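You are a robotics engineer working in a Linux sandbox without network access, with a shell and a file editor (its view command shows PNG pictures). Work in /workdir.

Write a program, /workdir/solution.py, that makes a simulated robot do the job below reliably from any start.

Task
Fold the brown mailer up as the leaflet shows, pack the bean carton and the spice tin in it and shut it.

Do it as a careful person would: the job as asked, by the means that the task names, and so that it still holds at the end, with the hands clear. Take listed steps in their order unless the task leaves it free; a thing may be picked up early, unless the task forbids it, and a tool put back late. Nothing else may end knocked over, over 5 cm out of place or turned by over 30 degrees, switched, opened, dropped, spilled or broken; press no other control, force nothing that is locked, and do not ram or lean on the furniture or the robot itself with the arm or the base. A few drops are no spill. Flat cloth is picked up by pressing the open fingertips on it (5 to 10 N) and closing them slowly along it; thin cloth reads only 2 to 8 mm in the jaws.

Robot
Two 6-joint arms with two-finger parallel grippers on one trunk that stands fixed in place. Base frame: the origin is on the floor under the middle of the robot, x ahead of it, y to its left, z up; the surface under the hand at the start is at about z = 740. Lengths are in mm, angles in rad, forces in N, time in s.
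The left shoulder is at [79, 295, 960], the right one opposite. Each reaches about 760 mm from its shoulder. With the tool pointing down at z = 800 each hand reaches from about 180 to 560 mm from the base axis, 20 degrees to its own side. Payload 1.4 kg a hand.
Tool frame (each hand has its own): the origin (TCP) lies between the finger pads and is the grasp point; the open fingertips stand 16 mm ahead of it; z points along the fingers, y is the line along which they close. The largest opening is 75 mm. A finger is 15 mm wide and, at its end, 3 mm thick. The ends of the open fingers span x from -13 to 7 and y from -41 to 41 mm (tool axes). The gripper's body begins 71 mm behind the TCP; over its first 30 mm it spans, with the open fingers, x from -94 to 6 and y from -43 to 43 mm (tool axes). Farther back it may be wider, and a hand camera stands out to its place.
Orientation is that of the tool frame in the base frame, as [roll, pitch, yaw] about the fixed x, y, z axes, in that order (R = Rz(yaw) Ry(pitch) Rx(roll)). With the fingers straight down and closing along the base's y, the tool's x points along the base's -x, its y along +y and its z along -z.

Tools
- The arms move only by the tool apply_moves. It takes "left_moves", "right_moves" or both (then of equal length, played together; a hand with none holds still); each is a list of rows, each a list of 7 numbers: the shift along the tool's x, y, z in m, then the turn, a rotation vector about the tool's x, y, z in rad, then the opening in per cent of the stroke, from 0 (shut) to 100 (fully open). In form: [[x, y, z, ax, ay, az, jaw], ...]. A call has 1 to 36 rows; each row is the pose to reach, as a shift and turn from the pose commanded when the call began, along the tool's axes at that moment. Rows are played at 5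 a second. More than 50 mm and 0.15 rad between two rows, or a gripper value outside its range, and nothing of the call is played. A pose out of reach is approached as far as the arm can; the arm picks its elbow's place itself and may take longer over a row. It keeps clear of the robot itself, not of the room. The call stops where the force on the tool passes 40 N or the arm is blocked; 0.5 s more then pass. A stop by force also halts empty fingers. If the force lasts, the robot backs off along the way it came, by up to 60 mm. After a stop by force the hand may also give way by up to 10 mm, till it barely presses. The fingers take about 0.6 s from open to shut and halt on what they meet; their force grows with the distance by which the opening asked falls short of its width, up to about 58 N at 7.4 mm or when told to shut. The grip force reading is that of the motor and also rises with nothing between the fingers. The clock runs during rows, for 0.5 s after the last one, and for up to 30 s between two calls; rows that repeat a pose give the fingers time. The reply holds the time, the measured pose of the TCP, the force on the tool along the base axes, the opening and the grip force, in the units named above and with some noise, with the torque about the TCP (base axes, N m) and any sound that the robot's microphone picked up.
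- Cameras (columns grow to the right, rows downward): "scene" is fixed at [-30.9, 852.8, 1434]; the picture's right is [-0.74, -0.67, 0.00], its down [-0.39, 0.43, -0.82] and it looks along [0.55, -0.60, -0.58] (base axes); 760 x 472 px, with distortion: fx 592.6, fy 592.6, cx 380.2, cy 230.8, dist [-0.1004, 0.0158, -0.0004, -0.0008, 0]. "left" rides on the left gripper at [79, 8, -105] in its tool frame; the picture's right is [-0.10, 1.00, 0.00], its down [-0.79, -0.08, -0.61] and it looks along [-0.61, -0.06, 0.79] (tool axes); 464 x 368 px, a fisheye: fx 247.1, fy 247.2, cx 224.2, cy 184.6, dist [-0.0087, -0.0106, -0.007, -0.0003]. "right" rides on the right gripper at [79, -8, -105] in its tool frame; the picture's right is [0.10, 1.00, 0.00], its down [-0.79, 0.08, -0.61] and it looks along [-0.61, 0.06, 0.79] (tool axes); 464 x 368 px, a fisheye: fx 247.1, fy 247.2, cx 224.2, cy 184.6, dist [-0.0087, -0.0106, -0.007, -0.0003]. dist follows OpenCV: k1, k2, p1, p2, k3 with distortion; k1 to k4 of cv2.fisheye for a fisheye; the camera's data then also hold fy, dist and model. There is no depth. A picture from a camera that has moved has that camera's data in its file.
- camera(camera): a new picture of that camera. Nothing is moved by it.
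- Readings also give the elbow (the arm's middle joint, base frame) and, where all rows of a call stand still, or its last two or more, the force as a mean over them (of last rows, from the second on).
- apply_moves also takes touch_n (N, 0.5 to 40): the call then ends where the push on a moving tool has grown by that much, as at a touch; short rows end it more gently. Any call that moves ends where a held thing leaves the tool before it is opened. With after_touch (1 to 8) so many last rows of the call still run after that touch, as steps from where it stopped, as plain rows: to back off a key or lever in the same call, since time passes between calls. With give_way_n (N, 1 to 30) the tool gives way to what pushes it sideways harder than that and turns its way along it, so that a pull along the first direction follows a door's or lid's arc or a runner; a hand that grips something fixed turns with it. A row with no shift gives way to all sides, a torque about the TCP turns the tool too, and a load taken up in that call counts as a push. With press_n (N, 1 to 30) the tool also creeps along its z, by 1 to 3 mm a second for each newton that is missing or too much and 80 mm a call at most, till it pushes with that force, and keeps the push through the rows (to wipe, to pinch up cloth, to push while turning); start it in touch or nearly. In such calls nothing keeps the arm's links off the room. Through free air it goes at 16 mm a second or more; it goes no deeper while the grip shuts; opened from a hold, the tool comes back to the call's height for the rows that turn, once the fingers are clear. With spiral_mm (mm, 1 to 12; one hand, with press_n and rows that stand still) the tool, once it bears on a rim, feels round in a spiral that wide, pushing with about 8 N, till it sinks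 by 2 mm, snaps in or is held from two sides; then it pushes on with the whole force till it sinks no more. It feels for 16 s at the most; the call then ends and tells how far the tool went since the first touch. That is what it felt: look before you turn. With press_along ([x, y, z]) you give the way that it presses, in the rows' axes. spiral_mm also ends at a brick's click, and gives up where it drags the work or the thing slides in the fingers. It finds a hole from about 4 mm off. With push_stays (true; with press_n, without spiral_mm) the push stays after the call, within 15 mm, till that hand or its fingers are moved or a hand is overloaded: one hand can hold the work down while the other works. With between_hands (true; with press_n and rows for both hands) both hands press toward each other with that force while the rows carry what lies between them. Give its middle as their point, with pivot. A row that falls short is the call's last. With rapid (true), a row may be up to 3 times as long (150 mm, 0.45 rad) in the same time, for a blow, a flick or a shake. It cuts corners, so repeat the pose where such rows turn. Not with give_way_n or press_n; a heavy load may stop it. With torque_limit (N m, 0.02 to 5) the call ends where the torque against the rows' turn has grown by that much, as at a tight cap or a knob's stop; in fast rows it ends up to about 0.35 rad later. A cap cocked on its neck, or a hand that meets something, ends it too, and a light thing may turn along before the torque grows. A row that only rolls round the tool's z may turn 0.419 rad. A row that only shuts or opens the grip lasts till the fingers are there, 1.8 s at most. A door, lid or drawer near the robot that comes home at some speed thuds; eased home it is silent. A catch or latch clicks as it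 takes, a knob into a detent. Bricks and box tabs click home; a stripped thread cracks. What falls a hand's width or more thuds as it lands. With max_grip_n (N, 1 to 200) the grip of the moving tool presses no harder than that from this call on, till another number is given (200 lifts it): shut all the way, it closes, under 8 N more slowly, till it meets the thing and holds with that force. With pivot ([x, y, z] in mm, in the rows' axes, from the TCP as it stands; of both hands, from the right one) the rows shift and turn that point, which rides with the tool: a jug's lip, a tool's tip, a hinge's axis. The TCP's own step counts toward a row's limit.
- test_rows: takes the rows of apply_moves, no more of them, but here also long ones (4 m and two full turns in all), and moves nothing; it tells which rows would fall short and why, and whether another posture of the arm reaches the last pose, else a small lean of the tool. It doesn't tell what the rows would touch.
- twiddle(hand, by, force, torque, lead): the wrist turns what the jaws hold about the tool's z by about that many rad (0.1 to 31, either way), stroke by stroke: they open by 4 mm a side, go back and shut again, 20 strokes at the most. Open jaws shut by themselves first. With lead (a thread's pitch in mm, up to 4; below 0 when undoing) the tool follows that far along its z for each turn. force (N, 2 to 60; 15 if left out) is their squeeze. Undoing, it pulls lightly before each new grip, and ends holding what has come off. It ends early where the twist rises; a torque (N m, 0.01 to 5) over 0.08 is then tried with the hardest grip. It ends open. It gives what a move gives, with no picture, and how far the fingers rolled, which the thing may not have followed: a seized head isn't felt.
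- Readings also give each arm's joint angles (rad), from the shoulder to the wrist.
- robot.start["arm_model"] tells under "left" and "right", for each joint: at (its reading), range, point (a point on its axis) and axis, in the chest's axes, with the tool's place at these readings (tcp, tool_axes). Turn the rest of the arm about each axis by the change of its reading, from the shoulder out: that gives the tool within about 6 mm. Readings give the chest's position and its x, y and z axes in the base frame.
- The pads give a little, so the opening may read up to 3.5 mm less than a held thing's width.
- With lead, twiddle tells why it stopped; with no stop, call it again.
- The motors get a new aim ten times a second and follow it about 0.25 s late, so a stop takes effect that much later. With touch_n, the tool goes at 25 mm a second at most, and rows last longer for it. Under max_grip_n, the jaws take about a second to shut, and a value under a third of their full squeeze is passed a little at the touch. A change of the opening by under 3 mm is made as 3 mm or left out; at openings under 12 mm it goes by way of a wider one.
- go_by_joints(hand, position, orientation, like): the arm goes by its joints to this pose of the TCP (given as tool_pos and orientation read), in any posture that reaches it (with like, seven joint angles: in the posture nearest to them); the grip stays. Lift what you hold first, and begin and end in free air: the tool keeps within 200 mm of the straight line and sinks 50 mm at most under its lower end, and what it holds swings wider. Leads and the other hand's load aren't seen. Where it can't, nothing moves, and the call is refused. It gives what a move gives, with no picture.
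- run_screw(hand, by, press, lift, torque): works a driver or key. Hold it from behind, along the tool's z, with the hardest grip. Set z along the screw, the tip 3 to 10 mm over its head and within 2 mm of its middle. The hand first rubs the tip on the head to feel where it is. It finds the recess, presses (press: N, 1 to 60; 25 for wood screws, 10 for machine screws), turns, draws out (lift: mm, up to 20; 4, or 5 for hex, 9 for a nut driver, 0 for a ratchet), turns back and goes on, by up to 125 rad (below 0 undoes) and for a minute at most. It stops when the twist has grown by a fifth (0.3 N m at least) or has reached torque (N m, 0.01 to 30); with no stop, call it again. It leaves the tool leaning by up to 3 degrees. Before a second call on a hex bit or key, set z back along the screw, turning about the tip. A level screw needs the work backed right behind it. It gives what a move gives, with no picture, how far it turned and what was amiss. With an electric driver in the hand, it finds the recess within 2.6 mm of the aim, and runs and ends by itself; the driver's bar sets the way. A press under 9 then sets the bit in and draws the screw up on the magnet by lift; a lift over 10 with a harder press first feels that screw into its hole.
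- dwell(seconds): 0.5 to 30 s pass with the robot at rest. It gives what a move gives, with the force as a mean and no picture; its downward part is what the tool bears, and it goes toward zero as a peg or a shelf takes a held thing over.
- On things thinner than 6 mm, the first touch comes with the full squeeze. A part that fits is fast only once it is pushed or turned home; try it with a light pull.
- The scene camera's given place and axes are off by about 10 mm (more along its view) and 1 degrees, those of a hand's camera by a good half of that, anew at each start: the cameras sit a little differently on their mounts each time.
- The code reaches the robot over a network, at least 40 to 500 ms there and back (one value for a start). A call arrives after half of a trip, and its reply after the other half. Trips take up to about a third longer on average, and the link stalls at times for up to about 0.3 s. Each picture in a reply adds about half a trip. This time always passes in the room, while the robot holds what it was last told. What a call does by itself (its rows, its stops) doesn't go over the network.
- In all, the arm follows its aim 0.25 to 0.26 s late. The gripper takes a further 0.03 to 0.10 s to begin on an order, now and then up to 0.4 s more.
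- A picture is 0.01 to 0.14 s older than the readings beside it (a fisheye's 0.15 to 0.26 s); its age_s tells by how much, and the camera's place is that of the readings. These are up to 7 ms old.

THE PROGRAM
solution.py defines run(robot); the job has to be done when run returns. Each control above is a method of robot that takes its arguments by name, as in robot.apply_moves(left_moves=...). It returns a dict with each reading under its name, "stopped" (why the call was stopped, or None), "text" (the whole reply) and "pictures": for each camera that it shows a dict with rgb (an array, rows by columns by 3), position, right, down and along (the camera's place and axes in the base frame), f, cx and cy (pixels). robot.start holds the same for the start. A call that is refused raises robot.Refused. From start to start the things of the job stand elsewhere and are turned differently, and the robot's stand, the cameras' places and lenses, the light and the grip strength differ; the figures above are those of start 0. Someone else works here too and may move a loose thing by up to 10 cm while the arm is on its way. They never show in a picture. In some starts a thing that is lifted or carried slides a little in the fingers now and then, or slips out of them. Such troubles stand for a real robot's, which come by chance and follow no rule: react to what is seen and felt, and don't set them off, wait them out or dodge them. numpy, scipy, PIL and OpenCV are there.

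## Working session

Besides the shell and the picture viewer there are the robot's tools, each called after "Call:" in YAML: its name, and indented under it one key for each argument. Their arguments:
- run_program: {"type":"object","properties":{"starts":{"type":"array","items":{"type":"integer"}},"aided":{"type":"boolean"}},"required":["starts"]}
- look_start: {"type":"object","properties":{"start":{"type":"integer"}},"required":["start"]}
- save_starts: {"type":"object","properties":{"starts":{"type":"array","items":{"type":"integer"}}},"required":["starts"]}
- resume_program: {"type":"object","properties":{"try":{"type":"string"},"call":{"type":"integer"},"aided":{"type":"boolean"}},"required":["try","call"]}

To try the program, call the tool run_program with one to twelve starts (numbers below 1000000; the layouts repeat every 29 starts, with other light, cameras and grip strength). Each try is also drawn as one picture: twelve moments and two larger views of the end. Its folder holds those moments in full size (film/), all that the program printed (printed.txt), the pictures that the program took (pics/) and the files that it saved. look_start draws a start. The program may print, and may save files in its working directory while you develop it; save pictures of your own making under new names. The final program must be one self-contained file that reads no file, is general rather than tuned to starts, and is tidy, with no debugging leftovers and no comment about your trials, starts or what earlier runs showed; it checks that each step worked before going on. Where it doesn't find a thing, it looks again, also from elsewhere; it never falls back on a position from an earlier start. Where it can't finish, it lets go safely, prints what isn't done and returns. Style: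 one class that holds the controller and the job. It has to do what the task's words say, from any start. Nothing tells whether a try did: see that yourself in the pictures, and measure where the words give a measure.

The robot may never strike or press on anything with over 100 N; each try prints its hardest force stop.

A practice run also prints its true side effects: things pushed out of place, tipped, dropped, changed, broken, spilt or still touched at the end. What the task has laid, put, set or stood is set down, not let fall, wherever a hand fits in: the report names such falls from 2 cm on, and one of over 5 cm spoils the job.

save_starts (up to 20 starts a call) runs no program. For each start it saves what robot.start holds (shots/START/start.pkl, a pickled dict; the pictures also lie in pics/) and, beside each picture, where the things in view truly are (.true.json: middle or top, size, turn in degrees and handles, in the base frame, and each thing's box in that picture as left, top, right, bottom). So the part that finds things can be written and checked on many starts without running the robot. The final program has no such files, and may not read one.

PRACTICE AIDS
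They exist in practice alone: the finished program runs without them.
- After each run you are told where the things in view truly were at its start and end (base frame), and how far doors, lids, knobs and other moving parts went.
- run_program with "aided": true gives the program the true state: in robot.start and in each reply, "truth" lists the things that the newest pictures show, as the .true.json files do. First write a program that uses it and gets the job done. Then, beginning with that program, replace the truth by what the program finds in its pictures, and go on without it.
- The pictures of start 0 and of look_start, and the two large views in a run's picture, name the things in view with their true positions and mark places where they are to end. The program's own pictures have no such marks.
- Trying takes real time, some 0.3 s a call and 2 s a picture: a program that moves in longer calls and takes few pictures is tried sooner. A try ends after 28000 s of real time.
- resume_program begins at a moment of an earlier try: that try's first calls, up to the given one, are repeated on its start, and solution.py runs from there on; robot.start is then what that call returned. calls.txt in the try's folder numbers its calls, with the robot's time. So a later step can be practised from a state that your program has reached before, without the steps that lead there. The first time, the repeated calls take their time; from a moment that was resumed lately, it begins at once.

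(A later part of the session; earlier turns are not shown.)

```bash
cd /workdir; ls; wc -l src/* dev/*; cat src/00_head* src/10_model*
```

```text
dev
mk.sh
pics
runs
shots
sol.py
solution.py
src
start0
tmp
tr.sh
    185 src/00_head.py
    108 src/10_model.py
    294 src/20_sight.py
    294 src/30_motion.py
    135 src/40_look.py
     91 src/45_plan.py
    181 src/50_job.py
    218 src/60_close.py
    238 src/70_steps.py
      0 dev/__pycache__
     63 dev/bot2.py
     49 dev/bot3.py
     65 dev/box.py
     56 dev/cal.py
     20 dev/coll.py
     17 dev/data.py
      6 dev/ed.py
     28 dev/env.py
    164 dev/harness.py
    161 dev/lib.py
     15 dev/mont.py
    239 dev/ops.py
     10 dev/rel.py
     48 dev/smoke.py
      4 dev/spheres.npy
     38 dev/vis.py
   2727 total
"""Folds a roll-end mailer up from its flat blank, packs a carton and a tin in it and shuts it.

Lengths are in mm, forces in N, angles in degrees (joint angles in rad). The mailer's own frame
lies on the table under the middle of its floor, y toward the lid and x toward its right side.
"""
import re
from collections import Counter, namedtuple
from contextlib import suppress
from copy import deepcopy
from functools import partial
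from itertools import permutations, product
from types import SimpleNamespace

import cv2
import numpy as np
from numpy.lib.stride_tricks import sliding_window_view
from numpy.linalg import inv, norm
from scipy.linalg import block_diag
from scipy.ndimage import map_coordinates
from scipy.sparse.csgraph import shortest_path
from scipy.spatial import KDTree
from scipy.spatial.distance import cdist
from scipy.spatial.transform import Rotation

HANDS = ('left', 'right')
SIDES = (1, -1)
TABLE = 740.0
UP = np.array([0.0, 0.0, 1.0])
TIP = np.array([5.0, 0.0, 16.0])                    # the fingertips' middle in the tool frame
STROKE = 75.0
JOINTS = [0, 1, 3, 4, 5, 6]                         # the readings that belong to real joints
STIFFNESS = np.array([300, 330, 330, 16, 16, 9.0])  # N m per rad
FRICTION = np.radians([.07, .3, .17, .8, .8, .7])   # how far a joint trails its command
SAG = np.radians([0, 0, 0, .45, 0, -.15])
WRIST = np.array([[88, 0, -122, 18], [-45, 0, -235, 48], [-112, 0, -175, 33], [-44, 0, -80, 50]])
TRUNK = 178                                         # the balls of WRIST stay ahead of this x
LEVERS = np.array([400, 350, 300, 200, 170, 110.0])  # how far a rad of each joint moves the hand
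LINK_BALLS = np.array([(1.5, 50), (1.75, 53), (2, 66), (2.25, 58), (2.5, 50), (2.75, 52), (3, 47),
                       (4, 52), (5, 35)])           # place along the chain of joints, radius
HAND_BALLS = np.array([(-44, 0, -130, 32), (-68, 18, -86, 33), (-20, 18, -86, 33), (45, 0, -120, 16),
                       (84, 0, -120, 20), (-24, 10, -42, 28), (-6, 4, -10, 15), (3, 1, 10, 6.0)])
DETOURS = ((0, 40, 0), (0, 110, 0), (0, 200, 0), (50, 0, 0), (120, 0, 0), (120, 80, 0), (0, 0, 70),
           (0, 60, 150), (0, 160, 150))             # back along the fingers, up, outward
SHORTFALL = r'(left|right) hand out of reach.*?row (\d+).*?short by ([\d.]+) mm and ([\d.]+) rad'

Way = namedtuple('Way', 'axes tip force gap')


class Snag(Exception):
    """A step has not worked."""


def vec(*values):
    return np.array(values, float)


def unit(v):
    return np.asarray(v, float) / norm(v)


def cos_sin(degrees):
    return np.cos(np.radians(degrees)), np.sin(np.radians(degrees))


def wrap(degrees):
    return (degrees + 180) % 360 - 180


def spin(vector):
    return cv2.Rodrigues(np.asarray(vector, float))[0]


def unspin(axes):
    return Rotation.from_matrix(axes).as_rotvec()


def rx(degrees):
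    return spin([np.radians(degrees), 0, 0])


def ry(degrees):
    return spin([0, np.radians(degrees), 0])


def rz(degrees):
    return spin([0, 0, np.radians(degrees)])


def pose(axes=np.eye(3), origin=(0, 0, 0)):
    matrix = np.eye(4)
    matrix[:3, :3], matrix[:3, 3] = axes, origin
    return matrix


def flat_pose(x, y, yaw):
    return pose(rz(yaw), (x, y, TABLE))


def yaw_of(frame):
    return np.degrees(np.arctan2(frame[1, 0], frame[0, 0]))


def twist(six):
    return pose(spin(six[3:]), six[:3])


def untwist(frame):
    return np.r_[frame[:3, 3], unspin(frame[:3, :3])]


def hinged(point, axis, degrees):
    axes = spin(np.radians(degrees) * np.asarray(axis, float))
    return pose(axes, point - axes @ point)


def apply(frame, points):
    return np.asarray(points, float) @ frame[:3, :3].T + frame[:3, 3]


def aim(azimuth, tilt):
    """Tool axes whose fingers lean by tilt from straight down toward the azimuth."""
    return rz(azimuth) @ ry(-tilt) @ np.diag([-1.0, 1, -1])


def shifted(way, step):
    return way._replace(tip=way.tip + step)


def blend(a, b, share):
    """The way that lies this share of the way from a to b."""
    return Way(a.axes @ spin(share * unspin(a.axes.T @ b.axes)),
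               *(u + share * (v - u) for u, v in zip(a[1:], b[1:])))


def chain(arm, q):
    """The tool's pose at these joint angles, and the joints' axes and places."""
    frame, axes, points = np.eye(4), [], []
    for axis, point, angle in zip(arm.axes, arm.points, q - arm.zero):
        axes.append(frame[:3, :3] @ axis)
        points.append(apply(frame, point))
        frame = frame @ hinged(point, axis, np.degrees(angle))
    return frame @ arm.tool, np.array(axes), np.array(points)


def forward(arm, q):
    return chain(arm, q)[0]


def jacobian(frame, axes, points):
    return np.r_[np.cross(axes, frame[:3, 3] - points).T, axes.T]


def way_at(arm, q):
    frame = forward(arm, q)
    return Way(frame[:3, :3], apply(frame, TIP) + arm.shift, np.zeros(3), None)


def balls(arm, q, gap):
    """Middles and radii of balls that cover the arm, from the shoulder out to the fingertips."""
    frame, _, points = chain(arm, q)
    links = np.transpose([np.interp(LINK_BALLS[:, 0], range(6), along) for along in points.T])
    half = HAND_BALLS + np.outer(HAND_BALLS[:, 2] > -50, (0, gap / 2, 0, 0))
    hand = np.r_[half, half * (1, -1, 1, 1)]
    return np.r_[links, apply(frame, hand[:, :3])] + arm.shift, np.r_[LINK_BALLS[:, 1], hand[:, 3]]


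def inverse(arm, way, q=None):
    """Joint angles that put the fingertips at the way, if need be a little turned, or None."""
    origin = way.tip - way.axes @ TIP
    if q is None:
        bearing = np.arctan2(*(origin - arm.points[0])[1::-1])
        q = vec(bearing * arm.axes[0, 2], .7, 1.4, 1, 1.57, 0)
    low, high = arm.limits.T + arm.bias + [[.04], [-.04]]
    for count in range(70):
        frame, axes, points = chain(arm, q)
        weight = np.repeat([1, 200 if count < 40 else 25], 3)
        error = np.r_[way.tip - apply(frame, TIP), unspin(way.axes @ frame[:3, :3].T)]
        if norm(weight * error) < .05:
            return q
        slopes = jacobian(frame @ pose(origin=TIP), axes, points) * weight[:, None]
        urge = slopes.T @ (weight * error)
        free = ((q > low) | (urge > 0)) & ((q < high) | (urge < 0))
        step = np.linalg.solve((slopes * free).T @ (slopes * free) + 25 * np.eye(6), urge * free)
        q = np.clip(q + step * .4 / max(.4, np.abs(step).max()), low, high)
    return q if norm(error[:3]) < 1.5 and norm(error[3:]) < .15 else None
def orthonormal(matrix):
    left, _, right = np.linalg.svd(matrix)
    return left @ right


def camera_pose(picture):
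    axes = np.c_[picture['right'], picture['down'], picture['along']]
    return pose(orthonormal(axes), picture['position'])


def mirrored(outline):
    return [(-x, y) for x, y in outline[::-1]]


def make_panels():
    """Each panel's parent, a point and the axis of its hinge, and its outline in the blank."""
    middle = {
        'floor': (None, 0, [(103.3, -61.6), (103.3, 61.6)]),
        'front': ('floor', -61.6, [(10, -129), (100, -129), (100, -61.6)]),
        'back': ('floor', 61.7, [(100, 61.7), (100, 129.6)]),
        'lid': ('back', 129.6, [(92, 129.6), (92, 249.3)]),
        'tuck': ('lid', 249.3, [(86, 249.3), (86, 292), (81, 304), (69, 310.5)])}
    sides = {
        'front ear': ('front', 100, [(100, -128), (131, -125), (155.5, -112), (155.5, -67),
                                     (100, -66)]),
        'back ear': ('back', 100, [(100, 66), (155.5, 67), (155.5, 112), (131, 125), (100, 128)]),
        'wing': ('lid', 92, [(92, 133), (110, 140.2), (122.3, 149.5), (133.3, 161.5), (143, 174.8),
                             (149, 185), (149, 222), (92, 243)]),
        'outer': ('floor', 103.3, [(103.3, -62), (171.3, -62), (171.3, 62), (103.3, 62)]),
        'ridge': ('outer', 171.3, [(171.3, -58.5), (178, -58.5), (178, 58.5), (171.3, 58.5)]),
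        'inner': ('ridge', 178, [(178, -58.5), (242, -55.7), (242, -45), (245, -42), (245, -23),
                                 (242, -20), (242, 20), (245, 23), (245, 42), (242, 45),
                                 (242, 55.7), (178, 58.5)])}
    panels = {name: (parent, vec(0, y, 0), vec(np.sign(y), 0, 0), np.array(half + mirrored(half)))
              for name, (parent, y, half) in middle.items()}
    for name, (parent, x, outline) in sides.items():
        for side in (1, -1):
            panels[name, side] = ((parent, side) if parent in sides else parent,
                                  vec(side * x, 0, 0), vec(0, -side, 0),
                                  np.array(outline if side > 0 else mirrored(outline)))
    return panels


PANELS = make_panels()
HINGES = list(PANELS)[1:]
WALLS = {-1: 'front', 1: 'back'}
SPOTS = [vec(x, y, 3) for x, y in ((0, -75), (0, 0), (0, 70), (0, 135), (0, 190), (0, 245),
                                   (-120, 0), (120, 0), (-180, 0), (180, 0))]   # to slide the blank by
BENCH = flat_pose(435, 0, -90)
BERTH = flat_pose(423, 0, -90)
STATION = 410           # at this x, a side of the blank can rise past the robot's mounting plate
BOWS = [vec(x, side * y) for x, y in ((0, 0), (0, 50), (-25, 100), (-40, 150)) for side in (-1, 1)]
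UNDER_LID = ((57, 335, 60), (57, 330, 7), (57, 275, 7), (70, 262, 60), (74, 240, 105), (74, 214, 133),
             (74, 191, 98), (72, 155, 45), (67, 139, 23), (63, 124, 9))    # lean, y and z
WALL_ROOM = [(-47, -190), (60, -190), (140, 330), (140, 400), (20, 460), (-47, 460)]
SIDE_ROOM = [(226, -125), (385, -58), (385, 45), (305, 95)]    # what the hands sweep, low down


def panel_frames(folds):
    """Each panel's middle plane in the mailer's frame."""
    frames = {'floor': pose(origin=1.5 * UP)}
    for name in HINGES:
        parent, point, axis, _ = PANELS[name]
        frames[name] = frames[parent] @ hinged(point, axis, folds[name])
    return frames


def side_wall(side):
    return [(name, side) for name in ('outer', 'ridge', 'inner')]


def between(start, goal):
    """Poses on the table that lead from the start to the goal in small steps."""
    turn = wrap(yaw_of(goal) - yaw_of(start))
    count = 1 + int(max(norm(goal[:3, 3] - start[:3, 3]), 3.5 * abs(turn)) / 14)
    return [pose(rz(turn * share) @ start[:3, :3], (start + share * (goal - start))[:3, 3])
            for share in np.linspace(0, 1, count + 1)]


def across(lean, tilt=10):
    """Fingers that close along the mailer's y, leaning to its front by lean and to its left."""
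    return rx(-lean) @ aim(180, tilt)


def along(lean, tilt):
    """Fingers that close along the mailer's x, leaning to its left by lean and to its back."""
    return ry(lean) @ aim(90, tilt)


def in_plane(slant):
    """Fingers that straddle the lid or the tuck from above, slanting in from its right side."""
    return rz(-slant) @ rx(90)


OVER = 138              # from this angle on, the finger that bends a wall also holds the floor down
PIN = along(0, 40)      # the bulk of a hand that pins the floor thus faces the lid

Item = namedtuple('Item', 'name colour size hand tilt berth lean squeeze')
ITEMS = (Item('spice tin', 'red', (76, 50, 18), 'right', 35, (58, 6, 90), -9, 16),
         Item('bean carton', 'cream', (110, 55, 23), 'left', 22, (-27, 17, 0), 17, 11))

Step = namedtuple('Step', 'name done act hinges')
TRIES = 5

Flap = namedtuple('Flap', 'name spot inset slants push lean')
WING = Flap(('wing', 1), (134, 181), 0, (55, 72), 4, 9)
TUCK = Flap('tuck', (30, 294), 10, (45, 45), 6.5, 6)
CLAMP = WING._replace(spot=(114, 194), slants=(72, 72))wc: dev/__pycache__: Is a directory
```

```bash
cd /workdir; cat src/20_sight* 
```

```text
def solid(points):
    return np.c_[points, np.zeros(len(points))][:, :3]


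def hull(points):
    return cv2.convexHull(np.float32(points[:, :2]))[:, 0]


def sampled(corners, step=4.0):
    """Points along a closed outline."""
    corners = solid(corners)
    sides = []
    for a, b in zip(corners, np.roll(corners, -1, 0)):
        count = int(np.ceil(norm(b - a) / step))
        sides.append(a + np.outer(np.arange(count) + .5, b - a) / count)
    return np.concatenate(sides)


def shape_of(outlines, thickness=0, step=4.0):
    """Faces for the edge search: points along their outlines, and the face that owns each."""
    rims = [sampled(outline, step) for outline in outlines]
    owners = np.repeat(np.arange(len(rims)), [len(rim) for rim in rims])
    return Shape(np.concatenate(rims), owners, thickness)


def filled(outlines, step):
    """Points along the outlines and all over their faces, and the face that owns each."""
    faces = []
    for outline in outlines:
        grid = product(*map(np.arange, outline.min(0) + step / 2, outline.max(0), (step, step)))
        inner = [point for point in grid if cv2.pointPolygonTest(np.float32(outline), point, False) > 0]
        faces.append(np.r_[sampled(outline, step), solid(np.reshape(inner, (-1, 2)))])
    return Shape(np.concatenate(faces), np.repeat(np.arange(len(faces)), list(map(len, faces))), 0)


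def footprint(item):
    return vec(*item.size[:2]) / 2 * [(1, 1), (-1, 1), (-1, -1), (1, -1)]


def block(item):
    corners, height = footprint(item), item.size[2]
    sides = [[(*a, 0), (*b, 0), (*b, height), (*a, height)]
             for a, b in zip(corners, np.roll(corners, 1, 0))]
    return shape_of([[(*corner, height) for corner in corners], *sides], step=2.5)


def finger_outline(side):
    """A finger of the open hand as its camera sees it."""
    inner = [(-42.6, 0, -40), (-22.2, 0, -10), (-15.4, 0, 0), (-11, 0, 5), (-3.5, 0, 12),
             (5, 0, 16.3)]
    outer = [(5, 2, 16.3), (6.5, 2.95, 14.5), (6.5, 4.8, 5), (6.5, 7.3, -10), (6.5, 10.9, -20),
             (6.5, 23.4, -50), (6.5, 24.85, -56)]
    return (np.array(inner + outer) + [0, STROKE / 2, 0]) * [1, side, 1]


Shape = namedtuple('Shape', 'points owners thickness')
Match = namedtuple('Match', 'shape normals targets tried')
BLANK = [outline for *_, outline in PANELS.values()]
MAILER = shape_of(BLANK, 3)
FACES = filled(BLANK, 13)
FINGERS = shape_of([finger_outline(1), finger_outline(-1)], step=2)
WOBBLE = vec(.6, .6, .6, .002, .002, .002)      # how far one picture's camera may be off
MOUNT_SPREAD = vec(5, 5, 5, .008, .008, .008)
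ARM_SPREAD = np.r_[np.radians([.6, .7, .7, 3.5, 1.5, 2.5]), 2.5, 2.5, 2.5, MOUNT_SPREAD, 2.5, 1.5, 1.5, .004]
HOME = np.radians([-6, 6, 99, 76, 90, -6])      # a posture in which the readings are nearly true
SURVEY = ((310, 330, 960, 0, 0), (400, 330, 1010, 0, 20), (420, 110, 1000, -10, 20),
          (330, 100, 930, -20, -5), (400, 60, 844, -90, 0), (300, 20, 834, 0, 10),
          (420, 100, 854, 20, -15), (350, 30, 864, -70, -5), (300, 250, 900, 60, 0))


def project(lens, points):
    """Pixels of points that are given in the frame of a fisheye camera."""
    radius = np.hypot(points[..., 0], points[..., 1]) + 1e-9
    angle = np.arctan2(radius, points[..., 2])
    focus, column, row, *bends = lens
    bend = np.polyval([*bends[::-1], 1], np.minimum(angle, 1.2) ** 2)
    return points[..., :2] * (focus * angle * bend / radius)[..., None] + [column, row]


def lookup(image, pixels, outside=np.nan):
    return map_coordinates(image, [pixels[..., 1], pixels[..., 0]], order=1, cval=outside)


def ramp(values, low, high):
    return np.clip((values - low) / (high - low), 0, 1)


def placed(shape, frames):
    frames = np.asarray(frames)[np.minimum(shape.owners, len(frames) - 1)]
    return np.einsum('nij,nj->ni', frames[:, :3, :3], shape.points) + frames[:, :3, 3]


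def painted(size, outlines):
    mask = np.zeros(size, np.uint8)
    for outline in outlines:
        cv2.fillPoly(mask, [np.int32(outline * 16)], 1, shift=4)
    return mask


def split(shape, values):
    return np.split(values, np.flatnonzero(np.diff(shape.owners)) + 1)


def hand_mask(size, lens, mount, gap):
    """The pixels that the camera's own hand hides."""
    finger = np.array([(7, 0, 17), (7, 4, 17), (-4, 0, 13), (-16, 0, 0), (-46, 0, -40),
                       (-94, 0, -57), (7, 26, -56), (7, 0, -56)]) + [0, gap / 2, 0]
    body = np.array([(x, y, z) for x in (7, -94) for y in (-55, 55) for z in (-56, -200)])
    hulls = []
    for corners in (finger, finger * [1, -1, 1], body):
        shares = np.linspace(0, .5, 4)[:, None, None, None]
        points = (shares * corners + (1 - shares) * corners[:, None]).reshape(-1, 3)
        hulls.append(hull(project(lens, apply(inv(mount), points))))
    return cv2.dilate(painted(size, hulls), np.ones((7, 7))) > 0


def tones(rgb):
    """How warm, how red and how light each pixel is."""
    red, green, blue = cv2.split(np.log(cv2.GaussianBlur(np.float32(rgb), (0, 0), .7) + 4))
    return np.array([red - blue, red - green, (red + green + blue) / 3])


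def likeness(view, colour):
    """How much each pixel looks like the colour, from 0 to 1; not a number where it is hidden."""
    warm, red, light = view.tones
    share = {'brown': ramp(warm, .03, .39) * ramp(red, .5, .35), 'red': ramp(red, .15, .6),
             'cream': ramp(warm, .03, .22) * ramp(red, .15, .1) + ramp(warm, -.05, -.3)}[colour]
    dark = (light < np.percentile(light, 80) - .8) & (share < .5)
    return np.where(view.hidden | dark | (light < 2.8), np.nan, share)


def match_edges(image, shape, lens, frames, window):
    """Find the shape's silhouette in the image, within the window of where the frames put it."""
    points = placed(shape, frames)
    pixels = project(lens, points)
    outlines = split(shape, pixels)
    normals = []
    for outline in outlines:
        run = (np.roll(outline, -1, 0) - np.roll(outline, 1, 0))[:, ::-1] * [1, -1]
        normals.append(run / (norm(run, axis=1)[:, None] + 1e-9) * np.sign((run * outline).sum()))
    normals = np.concatenate(normals)
    steps = np.eye(4, 3, -1)[3] * shape.thickness / 2
    shift = ((project(lens, placed(shape._replace(points=shape.points + steps), frames)) - pixels)
             * normals).sum(1)
    pixels = pixels + np.abs(shift)[:, None] * normals
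    mask = np.float32(painted(image.shape, outlines))
    clear = lookup(mask, pixels[:, None] + normals[:, None] * vec(2, 3.5, 5)[:, None], 1).max(1) < .3
    offsets = np.arange(-window - 2.5, window + 2.6, .5)
    profile = lookup(image, pixels[clear, None] + normals[clear, None] * offsets[:, None])
    fall = sliding_window_view(profile, 11, 1) @ vec(1, 1, 1, 1, 1, 0, -1, -1, -1, -1, -1) / 5
    tried = np.isfinite(fall[:, 2 * window]).sum()
    fall, offsets = np.nan_to_num(fall, nan=-1), offsets[5:-5]
    best = np.clip((fall * (1 - .3 * np.abs(offsets) / window)).argmax(1), 1, len(offsets) - 2)
    before, peak, after = (fall[np.arange(len(best)), best + step] for step in (-1, 0, 1))
    found = (peak > .35) & (np.minimum(before, after) > 0) & (peak > np.maximum(before, after) - .02)
    offset = offsets[best] + np.clip(.25 * (after - before) / np.maximum(2 * peak - before - after, 1e-6), -.5, .5)
    kept = np.flatnonzero(clear)[found]
    edges = Shape(shape.points[kept] + np.sign(shift[kept])[:, None] * steps, shape.owners[kept], 0)
    return Match(edges, normals[kept], (pixels * normals).sum(1)[kept] + offset[found], tried)


def misfit(match, lens, frames):
    return (project(lens, placed(match.shape, frames)) * match.normals).sum(1) - match.targets


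def fit_edges(sights, arrange, spreads, windows):
    """The corrections with which shapes best meet their edges in the images.

    A sight is an image and a shape. From corrections of about the size of the spreads, arrange
    gives each sight's lens and its frames in the camera. Also gives the share of edges that agree.
    """
    def setups(scaled):
        return [(lens, twist(wobble * WOBBLE) @ np.asarray(frames)) for (lens, frames), wobble in
                zip(arrange(scaled[:count] * spreads), scaled[count:].reshape(-1, 6))]

    def misfits(scaled):
        return np.concatenate([misfit(match, *setup) for match, setup in zip(matches, setups(scaled))])

    count = len(spreads)
    scaled = np.zeros(count + 6 * len(sights))
    nudges = block_diag(np.eye(count), np.tile(np.eye(6), len(sights))) / 100
    for window in windows:
        matches = [match_edges(*sight, *setup, window) for sight, setup in zip(sights, setups(scaled))]
        errors = misfits(scaled)
        slopes = np.array([misfits(scaled + nudge) - errors for nudge in nudges]).T * 100
        ends = np.cumsum([len(match.targets) for match in matches])[:-1]
        slopes = np.c_[slopes[:, :count], block_diag(*np.split(slopes[:, count:], ends))]
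        step, scatter = np.zeros(len(scaled)), max(.5, window / 5)
        for width in (3, 2, 1, 1):
            left = errors + slopes @ step
            weighted = slopes.T / (4 * scatter ** 2 * (1 + (left / width / scatter) ** 2))
            step = -np.linalg.solve(weighted @ slopes + np.eye(len(step)), weighted @ errors + scaled)
        scaled = scaled + step
    fit_edges.last = scaled, left
    return scaled[:count] * spreads, (np.abs(left) < 1).sum() / max(40, sum(m.tried for m in matches))


PLAN = np.stack(np.meshgrid(np.arange(120, 900, 4.0), np.arange(-680, 640, 4.0), indexing='ij'), -1)


def from_above(view, image, height=0):
    """The image drawn onto the plan of the table."""
    points = np.dstack([PLAN, np.full(PLAN.shape[:2], TABLE + height)])
    return lookup(image, project(view.lens, apply(inv(view.camera), points)))


def plan_evidence(views, colour, height=0):
    """From 1 where the plan has the colour to -1 where it has not."""
    seen = np.array([from_above(view, likeness(view, colour), height) for view in views])
    return np.nansum(2 * ramp(seen, .4, .8) - 1, 0) / np.maximum(np.isfinite(seen).sum(0), 1)


def search_plan(evidence, outlines):
    """The pose at which the outlines best cover the evidence, and how well, from 0 to 1."""
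    half = int(np.abs(np.concatenate(outlines)).max() / 3.4) + 5
    best = -np.inf, None
    for yaw in range(0, 360, 5):
        turned = [(outline @ rz(yaw)[:2, :2].T / 4 + half)[:, ::-1] for outline in outlines]
        inside = painted((2 * half + 1,) * 2, turned)
        ring = grown(inside, 16) - grown(inside, 4)
        kernel = (inside / inside.sum() - ring / ring.sum()) / 2
        score = cv2.filter2D(evidence, -1, kernel, borderType=cv2.BORDER_CONSTANT)
        if score.max() > best[0]:
            best = score.max(), flat_pose(*PLAN.reshape(-1, 2)[score.argmax()], yaw)
    return best[::-1]


def cells(points):
    return (np.asarray(points)[..., :2] - PLAN[0, 0])[..., ::-1] / 4


def covered(frames, outlines):
    """The cells of the plan that the outlines cover in any of the frames."""
    return painted(PLAN.shape[:2], [cells(apply(frame, solid(outline)))
                                    for frame in frames for outline in outlines])


def depth_in(mask):
    """How far each cell of the plan lies inside the mask."""
    return 4 * cv2.distanceTransform(np.uint8(mask > 0), cv2.DIST_L2, 5)


def grown(mask, margin):
    return np.uint8(depth_in(mask == 0) <= margin)


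def least(field, points):
    """The lowest value that a field over the plan has at the points."""
    return map_coordinates(field, cells(points).T[::-1], order=1, mode='nearest').min()


def bare_table(views, blank):
    """The cells of the plan that show the plain top on which the blank lies, and its near edge."""
    grain = []
    for view in views:
        light = np.float32(view.tones[2])
        fine = np.abs(light - cv2.GaussianBlur(light, (0, 0), 2.5))
        grain.append(from_above(view, np.where(view.hidden, np.nan, fine)))
    grain = np.ma.median(np.ma.masked_invalid(grain), 0).filled(1)
    ahead = PLAN[..., 0]
    edge = ahead[(np.median(grain, 1) > .024) & (ahead[:, 0] < 360)].max(initial=ahead.min())
    plain = (cv2.medianBlur(np.uint8(grain < .03), 5) | grown(blank, 18)) & (ahead > edge)
    labels = cv2.connectedComponents(grown(depth_in(plain) > 32, 32))[1]
    return labels == np.bincount(labels[blank > 0]).argmax(), edge


def nudged(frame, x, y, yaw):
    return pose(rz(yaw) @ frame[:3, :3], frame[:3, 3] + (x, y, 0))


def finger_sight(views):
    light = np.median([view.tones[2] for view in views], 0)
    return -2 * np.exp(light - np.percentile(light, 80)), FINGERS


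def table_tone(views):
    """The warmth and redness of the grey table in these views."""
    warm, red, light = (np.array([from_above(view, np.where(view.hidden, np.nan, view.tones[index]))
                                  for view in views]) for index in range(3))
    table = light > np.nanmedian(light)
    return vec(np.percentile(warm[table], 40), np.percentile(red[table], 40), 0)


def corrected(arm, change):
    """The arm with corrections to its joints' zeros, its place, its camera's mount and its lens."""
    bias, offset, mount, lens = np.split(change, [6, 9, 15])
    offset = offset + (forward(arm, HOME + arm.bias) - forward(arm, HOME + arm.bias + bias))[:3, 3]
    return SimpleNamespace(**{**vars(arm), 'bias': arm.bias + bias, 'offset': arm.offset + offset,
                              'shift': arm.offset + offset, 'mount': twist(mount) @ arm.mount,
                              'lens': arm.lens + np.r_[lens, 0, 0, 0]})


def camera_at(arm, q):
    return pose(origin=arm.offset) @ forward(arm, q + arm.bias) @ arm.mount
```

```bash
cd /workdir; cat src/30_motion* src/40_look*
```

```text
class Packer:
    """The controller and the job."""

    def __init__(self, robot):
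        self.robot = robot
        self.reply = robot.start
        self.arms = {hand: self.new_arm(hand) for hand in HANDS}
        self.box = BENCH
        self.folds = dict.fromkeys(HINGES, 0.0)
        self.places = {}
        self.table, self.room, self.edge = None, np.full(PLAN.shape[:2], 99.0), None
        self.tabs, self.packed = Counter(), set()
        self.pinned, self.tries = None, Counter()
        self.assign('right')

    # ---- Arms

    def new_arm(self, hand):
        model, chest = self.reply['arm_model'][hand], vec(*self.reply['chest position'])
        read, picture = self.read_pose(hand), self.reply['pictures'][hand]
        arm = SimpleNamespace(
            zero=np.array(model['at'])[JOINTS], limits=np.array(model['range'])[JOINTS],
            points=np.array(model['point'])[JOINTS] + chest,
            axes=np.array([unit(model['axis'][joint]) for joint in JOINTS]),
            tool=pose(orthonormal(np.transpose(model['tool_axes'])), model['tcp'] + chest),
            mount=inv(read) @ camera_pose(picture), grey=np.zeros(3),
            lens=vec(picture['f'], picture['cx'], picture['cy'], *picture['dist']),
            bias=np.zeros(6), offset=np.zeros(3), shift=np.zeros(3), drift=np.zeros(6), told=read)
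        arm.q = arm.pull = self.read_joints(hand)
        arm.way = Way(read[:3, :3], apply(read, TIP), np.zeros(3), STROKE)
        return arm

    def read_pose(self, hand):
        axes = Rotation.from_euler('xyz', self.reply[hand + '_orientation']).as_matrix()
        return pose(axes, self.reply[hand + '_tool_pos'])

    def read_joints(self, hand):
        return np.array(self.reply[hand + '_joint angles'])[JOINTS]

    def read_force(self, hand):
        return np.array(self.reply.get(hand + '_mean force', self.reply[hand + '_wrist_force']))

    def read_gap(self, hand):
        return self.reply[hand + '_finger_gap']

    def tool_pose(self, hand):
        """Where the tool truly is, as far as is known."""
        arm = self.arms[hand]
        return pose(origin=arm.shift) @ forward(arm, self.read_joints(hand) + arm.bias)

    def call(self, control, **arguments):
        self.reply = getattr(self.robot, control)(**arguments)
        self.tabs[self.mirror[0]] += self.reply['text'].count('click')
        return self.reply

    def picture(self, camera):
        return self.robot.camera(camera=camera)['pictures'][camera]

    def reaches(self, hand, way, margin=.2):
        """Whether the hand gets to the way well within its joints' ranges and off the trunk."""
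        arm = self.arms[hand]
        if ((WRIST[:, :3] - TIP) @ way.axes[0] + way.tip[0] - WRIST[:, 3]).min() < TRUNK:
            return False
        way = shifted(way, 12 * unit(way.tip - arm.points[1]))
        q = inverse(arm, way)
        return (q is not None and np.abs(arm.limits.T - q).min() > margin
                and norm(way_at(arm, q).axes - way.axes) < .01)

    def command(self, arm, way):
        """The pose to ask of the soft joints so that the tips get to the way with its force."""
        q = inverse(arm, way, arm.q)
        if q is None:
            raise Snag('a pose is out of reach')
        wrench = np.r_[way.force, np.cross(way.axes @ TIP, way.force)]
        pull = q + jacobian(*chain(arm, q)).T @ wrench / 1000 / STIFFNESS
        arm.drift = np.clip(arm.drift + (pull - arm.pull) / (.4 * FRICTION), -1, 1)
        arm.q, arm.pull, arm.way = q, pull, way
        return forward(arm, pull - arm.bias + SAG + FRICTION * arm.drift)

    def settle(self, hand):
        """Take the place where the hand has got to as its aim."""
        arm = self.arms[hand]
        arm.q = arm.pull = self.read_joints(hand) + arm.bias
        arm.way = shifted(way_at(arm, arm.q), -arm.shift)._replace(gap=arm.way.gap)

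    def legs(self, ways):
        """Per leg of the ways, each moving hand's aim; a pin answers the working hand's push."""
        last = {hand: self.arms[hand].way for hand in HANDS}
        for index in range(max(map(len, ways.values()))):
            leg = {}
            for hand, path in ways.items():
                way = path[min(index, len(path) - 1)]
                leg[hand] = way._replace(tip=way.tip - self.arms[hand].shift,
                                         gap=last[hand].gap if way.gap is None else way.gap)
            if self.pinned and self.helper not in ways:
                answer = leg[self.worker].force * [-.6, -.6, 0] - self.pinned * UP
                leg[self.helper] = last[self.helper]._replace(force=answer)
            last.update(leg)
            yield leg

    def play(self, ways, step=30, hold=0, **options):
        """Move the hands through their ways together, by at most step a row."""
        rows = []
        for leg in self.legs(ways):
            starts = {hand: self.arms[hand].way for hand in leg}
            count = max(max(norm(b.tip - a.tip) / step, norm(unspin(a.axes.T @ b.axes)) / .13,
                            norm(b.force - a.force) / 5, .5)
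                        for a, b in zip(starts.values(), leg.values()))
            for share in np.linspace(0, 1, int(np.ceil(count - .01)) + 1)[1:]:
                row = {}
                for hand in leg:
                    way = blend(starts[hand], leg[hand], share)
                    row[hand] = self.command(self.arms[hand], way), way.gap
                rows += self.bridge(rows[-1] if rows else None, row)
        rows += rows[-1:] * hold
        for _ in range(12):
            rows = self.bridge(None, rows[0]) + rows[1:]
            rows = rows[self.send(rows[:36], options):]
            if not rows:
                return
        raise Snag('a pose is out of reach')

    def bridge(self, before, row):
        """The row, after as many rows as the controller needs between it and the one before."""
        starts = {hand: before[hand][0] if before else self.arms[hand].told for hand in row}
        steps = {hand: untwist(inv(starts[hand]) @ row[hand][0]) for hand in row}
        count = 1 + int(max(max(norm(s[:3]) / 48, norm(s[3:]) / .145) for s in steps.values()))
        return [{hand: (starts[hand] @ twist(steps[hand] * index / count), row[hand][1])
                 for hand in row} for index in range(1, count + 1)]

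    def send(self, rows, options):
        """Play rows of poses and gaps; gives how many were played."""
        poses = {hand: [self.arms[hand].told] + [row[hand][0] for row in rows] for hand in rows[0]}
        reply = self.call('apply_moves', **options, **{
            hand + '_moves': [[*untwist(inv(poses[hand][0]) @ row[hand][0]) / np.repeat([1000, 1], 3),
                               np.clip(100 * row[hand][1] / STROKE, 0, 100)] for row in rows]
            for hand in poses})
        if reply['stopped']:
            for hand in HANDS:
                self.arms[hand].told = self.read_pose(hand)
            slipped = re.search(r'row (\d+).*held thing left', reply['text'])
            if not slipped:
                raise Snag(reply['stopped'])
            return max(1, int(slipped[1]))
        count, lacks = len(rows), dict.fromkeys(poses, 0)
        for hand, row, mm, rad in re.findall(SHORTFALL, reply['text']):
            count, lacks[hand] = int(row), float(mm) + 200 * float(rad)
        for hand in poses:
            before, step = poses[hand][count - 1], untwist(inv(poses[hand][count - 1]) @ poses[hand][count])
            share = 1 - lacks[hand] / (norm(step[:3]) + 200 * norm(step[3:]) + 1e-6)
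            self.arms[hand].told = before @ twist(max(0, share) * step)
        if count == len(rows) and max(lacks.values()) > 20:
            raise Snag('a pose is out of reach')
        return count

    def surfaces(self):
        """Points all over the mailer and the items, as they are known to stand."""
        points = [apply(self.box, placed(FACES, list(panel_frames(self.folds).values())))]
        return np.concatenate(points + [apply(place, block(item).points)
                                        for item, place in self.places.items() if place is not None])

    def clearance(self, hand, load):
        """A function that tells how near the arm comes to anything at given joint angles."""
        arm, other = self.arms[hand], self.arms[HANDS[hand == 'left']]
        others, sizes = balls(other, other.q, other.way.gap)
        things = KDTree(self.surfaces())

        def at(q):
            middles, radii = balls(arm, q, arm.way.gap)
            radii[-1] += load
            gaps = np.minimum(things.query(middles)[0], (cdist(middles, others) - sizes).min(1))
            x, y, z = middles[6:].T
            near = [z - TABLE, np.hypot(np.maximum(x - 157, 0), np.maximum(z - 1000, 0)),
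                    lookup(self.room, cells(middles[6:]), 99) + np.maximum(z - TABLE - 300, 30)]
            gaps[6:] = np.min([gaps[6:], *near], 0)
            return (gaps - radii).min()

        return at

    def find_path(self, hand, way, load):
        """Joint angles that lead to the way, the shortest of the paths that keep best clear."""
        arm, clearance = self.arms[hand], self.clearance(hand, load)
        nodes = [arm.q, inverse(arm, shifted(way, -arm.shift))]
        if nodes[1] is None:
            raise Snag('a pose is out of reach')
        tried = {}
        while True:
            lengths = cdist(nodes * LEVERS, nodes * LEVERS) + 1
            for edge, cost in tried.items():
                lengths[edge] = lengths[edge[::-1]] = lengths[edge] + cost
            before = shortest_path(lengths, indices=1, return_predecessors=True)[1]
            edges = [(0, before[0])]
            while edges[-1][1] != 1:
                edges.append((edges[-1][1], before[edges[-1][1]]))
            fresh = [edge for edge in edges if edge not in tried]
            for a, b in fresh:
                steps = np.linspace(nodes[a], nodes[b], 2 + int(lengths[a, b] / 20))
                cramps = [max(0, 22 - clearance(q)) ** 2 for q in steps]
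                tried[a, b] = tried[b, a] = np.mean(cramps) * lengths[a, b] / 8
            if len(nodes) == 2 and tried[0, 1] > 30:
                nodes += self.detours(arm, nodes)
            elif not fresh:
                return np.concatenate([
                    np.linspace(nodes[a], nodes[b], 2 + int(norm((nodes[a] - nodes[b]) * LEVERS) / 32))[1:]
                    for a, b in edges])

    def detours(self, arm, ends):
        """Joint angles with the hand drawn back, up or to its own side from both ends of a move."""
        nodes, side = [], vec(0, np.sign(arm.points[0, 1]), 0)
        for q in (*ends, np.mean(ends, 0)):
            way = way_at(arm, q)
            nodes += [inverse(arm, shifted(way, up * UP - back * way.axes[:, 2] + out * side), q)
                      for back, up, out in DETOURS]
            nodes += [np.clip(q - rise * vec(0, .3, .3, -.3, 0, 0), *(arm.limits + (.15, -.15)).T)
                      for rise in (1, 2)]
        return [q for q in nodes if q is not None]

    def jump(self, hand, way, load=0):
        """Go to a way through free air, with a load that reaches this far round the fingertips."""
        arm = self.arms[hand]
        gap = arm.way.gap if way.gap is None else min(way.gap, arm.way.gap)
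        path = [way_at(arm, q)._replace(gap=gap) for q in self.find_path(hand, way, load)]
        self.play({hand: path + [way]}, step=45)

    def withdraw(self):
        """Ease off, let go and draw both hands back along their fingers."""
        self.pinned = None
        for hand in (self.worker, self.helper):
            self.settle(hand)
            arm, gap = self.arms[hand], self.read_gap(hand)
            way = shifted(arm.way, arm.shift)._replace(gap=min(STROKE, gap + 20) if gap > 1.5 else 0)
            with suppress(Snag):
                self.play({hand: [way]}, hold=2, max_grip_n=200)
                self.play({hand: [shifted(way, 15 * UP - 50 * way.axes[:, 2])]})
        for hand in HANDS:
            self.settle(hand)

    # ---- Moves in the mailer's frame

    def assign(self, worker, side=1):
        """Name the working hand; with side -1 all ways are mirrored to the mailer's left."""
        self.worker, self.helper = worker, HANDS[worker == 'left']
        self.mirror = vec(side, 1, 1)

    def way(self, axes, tip, force=(0, 0, 0), gap=None):
        frame = self.box[:3, :3] * self.mirror
        return Way(frame @ axes * self.mirror[[1, 0, 2]], apply(self.box, tip * self.mirror),
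                   frame @ force, gap)

    def work(self, *ways, **options):
        self.play({self.worker: ways}, **options)

    def help(self, *ways, **options):
        self.play({self.helper: ways}, **options)

    def tip(self, hand):
        return apply(inv(self.box) @ self.tool_pose(hand), TIP) * self.mirror

    def land(self, hand, way):
        """Lower the fingertips onto the surface on which the way lies, and learn their height."""
        self.play({hand: [way._replace(tip=way.tip + 7 * UP)]})
        for depth in range(-3, 16, 2):
            self.play({hand: [way._replace(tip=way.tip - depth * UP)]}, step=3, hold=1)
            height = apply(self.tool_pose(hand), TIP)[2] - way.tip[2]
            push = self.read_force(hand)[2]
            if push > 9 or (push > 4.5 and height + depth > 2.5):
                self.arms[hand].shift = self.arms[hand].shift - (height + .07 * push) * UP
                return
        raise Snag('the fingers have met no surface')

    def bear_down(self, hand, way, push):
        """Press the fingertips on a surface; gives the force to ask for that push."""
        arm = self.arms[hand]
        self.land(hand, way)
        self.settle(hand)
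        anchor = arm.way._replace(tip=arm.way.tip + arm.shift)
        self.play({hand: [anchor._replace(force=-.6 * push * UP)]}, hold=1)
        asked = push * np.clip(.6 * push / max(self.read_force(hand)[2], 1), .5, 1.5)
        self.play({hand: [anchor._replace(force=-asked * UP)]}, hold=1)
        return asked

    def pin(self, axes, x, y, push=20):
        """Hold the mailer's floor down with the helping hand while the other one works."""
        self.jump(self.helper, self.way(axes, (x, y, 50), gap=0))
        self.pinned = self.bear_down(self.helper, self.way(axes, (x, y, 3)), push)

    def let_up(self, hand, height=25):
        arm = self.arms[hand]
        eased = arm.way._replace(tip=arm.way.tip + arm.shift, force=np.zeros(3))
        self.play({hand: [eased, eased._replace(tip=eased.tip + height * UP)]})

    def unpin(self, height=25):
        self.pinned = None
        self.let_up(self.helper, height)

    # ---- Looking

    def view(self, hand):
        """A picture from the hand at rest."""
        self.call('dwell', seconds=.5)
        return self.develop(SimpleNamespace(hand=hand, rgb=self.picture(hand)['rgb'],
                                            q=self.read_joints(hand), gap=self.read_gap(hand)))

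    def develop(self, view):
        """Give the view its camera's pose and its colours, as far as the hand is known."""
        arm = self.arms[view.hand]
        view.lens, view.camera = arm.lens, camera_at(arm, view.q)
        view.hidden = hand_mask(view.rgb.shape[:2], arm.lens, arm.mount, view.gap)
        view.tones = tones(view.rgb) - arm.grey[:, None, None]
        return view

    def calibrate(self, views):
        """Learn from views of the flat blank where it lies and where the hands truly are."""
        def arms_with(change):
            return {hand: corrected(self.arms[hand], own)
                    for hand, own in zip(HANDS, np.split(change[3:], 2))}

        def arrange(change):
            arms, blank = arms_with(change), nudged(box, *change[:3]) @ pose(origin=1.5 * UP)
            return ([(arm.lens, [inv(arm.mount)]) for arm in arms.values()]
                    + [(arms[view.hand].lens, [inv(camera_at(arms[view.hand], view.q)) @ blank])
                       for view in views])

        sights = []
        for hand, arm in self.arms.items():
            own = [view for view in views if view.hand == hand]
            sights.append(finger_sight(own))
            change, _ = fit_edges(sights[-1:], lambda change: [(arm.lens, [inv(twist(change) @ arm.mount)])],
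                                  MOUNT_SPREAD, (28, 14, 7, 3))
            arm.mount = twist(change) @ arm.mount
            arm.grey = arm.grey + table_tone([self.develop(view) for view in own])
        views = [self.develop(view) for view in views]
        box, _ = search_plan(plan_evidence(views, 'brown'), BLANK)
        sights += [(likeness(view, 'brown'), MAILER) for view in views]
        change, agreed = fit_edges(sights, arrange, np.r_[30, 30, 6, ARM_SPREAD, ARM_SPREAD],
                                   (36, 24, 16, 10, 6, 3, 3))
        self.box, self.arms = nudged(box, *change[:3]), arms_with(change)
        return agreed

    def look_around(self, hand, spots):
        """Views from spots that are given for the left hand."""
        side, views = 1 if hand == 'left' else -1, []
        for x, y, z, azimuth, tilt in spots:
            self.jump(hand, Way(aim(side * azimuth, tilt), vec(x, side * y, z), np.zeros(3), None))
            views.append(self.view(hand))
        self.stand_by(hand)
        return views

    def stand_by(self, hand):
        self.jump(hand, Way(aim(0, 0), vec(310, 330 if hand == 'left' else -330, 940), np.zeros(3), None))

    def survey(self):
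        """Find the blank, the table's free top and the items."""
        self.stand_by('right')
        for _ in range(3):
            arms = deepcopy(self.arms)
            views = [view for hand in HANDS for view in self.look_around(hand, SURVEY)]
            if self.calibrate(views) > .6:
                break
            for hand in HANDS:
                self.arms[hand] = arms[hand]
                self.arms[hand].told = self.read_pose(hand)
        else:
            raise Snag('the blank is not to be seen')
        for hand in HANDS:
            self.settle(hand)
        self.map_table([self.develop(view) for view in views])
        self.choose_places()

    def map_table(self, views):
        """Find the items, and chart how far the table's edges and the furniture are."""
        table, self.edge = bare_table(views, covered([self.box], BLANK))
        ahead = PLAN[..., 0] - self.edge
        self.table = depth_in(grown(table, 60) & (ahead > 0))
        for item in ITEMS:
            self.places[item] = self.locate(item, views)
            if self.places[item] is not None:
                table = table | grown(covered([self.places[item]], [footprint(item)]), 45)
        holes = cv2.connectedComponents(np.uint8(table == 0))[1]
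        table = table | (np.bincount(holes.ravel())[holes] < 1200)
        self.table = depth_in(table & (ahead > 0))
        self.room = depth_in(table | (ahead < 70)) - depth_in((table == 0) & (ahead >= 70))

    def locate(self, item, views):
        """Where the item lies on the table in these views, or None."""
        evidence = plan_evidence(views, item.colour, item.size[2] / 2)
        place, score = search_plan(np.where(self.table > 0, evidence, -1), [footprint(item)])
        change, agreed = fit_edges(
            [(likeness(view, item.colour), block(item)) for view in views],
            lambda change: [(view.lens, [inv(view.camera) @ nudged(place, *change)]) for view in views],
            vec(10, 10, 10), (12, 8, 4, 3))
        self.last = score, agreed
        return nudged(place, *change) if score > .25 and agreed > .3 else None

    def vantage(self, hand, target, offset):
        """A way from which the camera, about the offset from the target, has it in clear view."""
        arm = self.arms[hand]
        for drop, share in product((0, 30, 60), np.linspace(0, 1, 9)):
            spot = target + offset - drop * UP
            spot = spot + share * (vec(310, arm.points[0, 1], spot[2]) - spot)
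            ray = target - spot
            axes = aim(np.degrees(np.arctan2(ray[1], ray[0])),
                       np.degrees(np.arctan2(norm(ray[:2]), -ray[2])) - 16)
            way = Way(axes, spot + axes @ (TIP - arm.mount[:3, 3]), np.zeros(3), STROKE)
            if self.reaches(hand, way, .12):
                return way
        raise Snag('there is no place to look from')

    def inspect(self, *hinges):
        """Look at the whole mailer from both sides, to see where it is and how these hinges stand."""
        points = apply(self.box, placed(MAILER, list(panel_frames(self.folds).values())))
        middle, views = (points.min(0) + points.max(0)) / 2, []
        for hand, side in zip(HANDS, SIDES):
            self.stand_by(HANDS[side > 0])
            for x, y, z in ((-170, 90, 360), (-100, 260, 375)):
                offset = vec(max(x, 250 - middle[0]), side * y, TABLE + z - middle[2])
                self.jump(hand, self.vantage(hand, middle, offset))
                self.play({hand: [shifted(self.arms[hand].way, self.arms[hand].shift)]}, hold=1)
                views.append(self.view(hand))
        self.track(views, hinges)

    def track(self, views, hinges):
        pass

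    def height(self, name):
        """How high the far edge of a panel stands above the table."""
        outline = solid(PANELS[name][3])
        far = outline[norm(np.cross(outline - PANELS[name][1], PANELS[name][2]), axis=1).argmax()]
        return apply(panel_frames(self.folds)[name], far)[2] - 1.5
```

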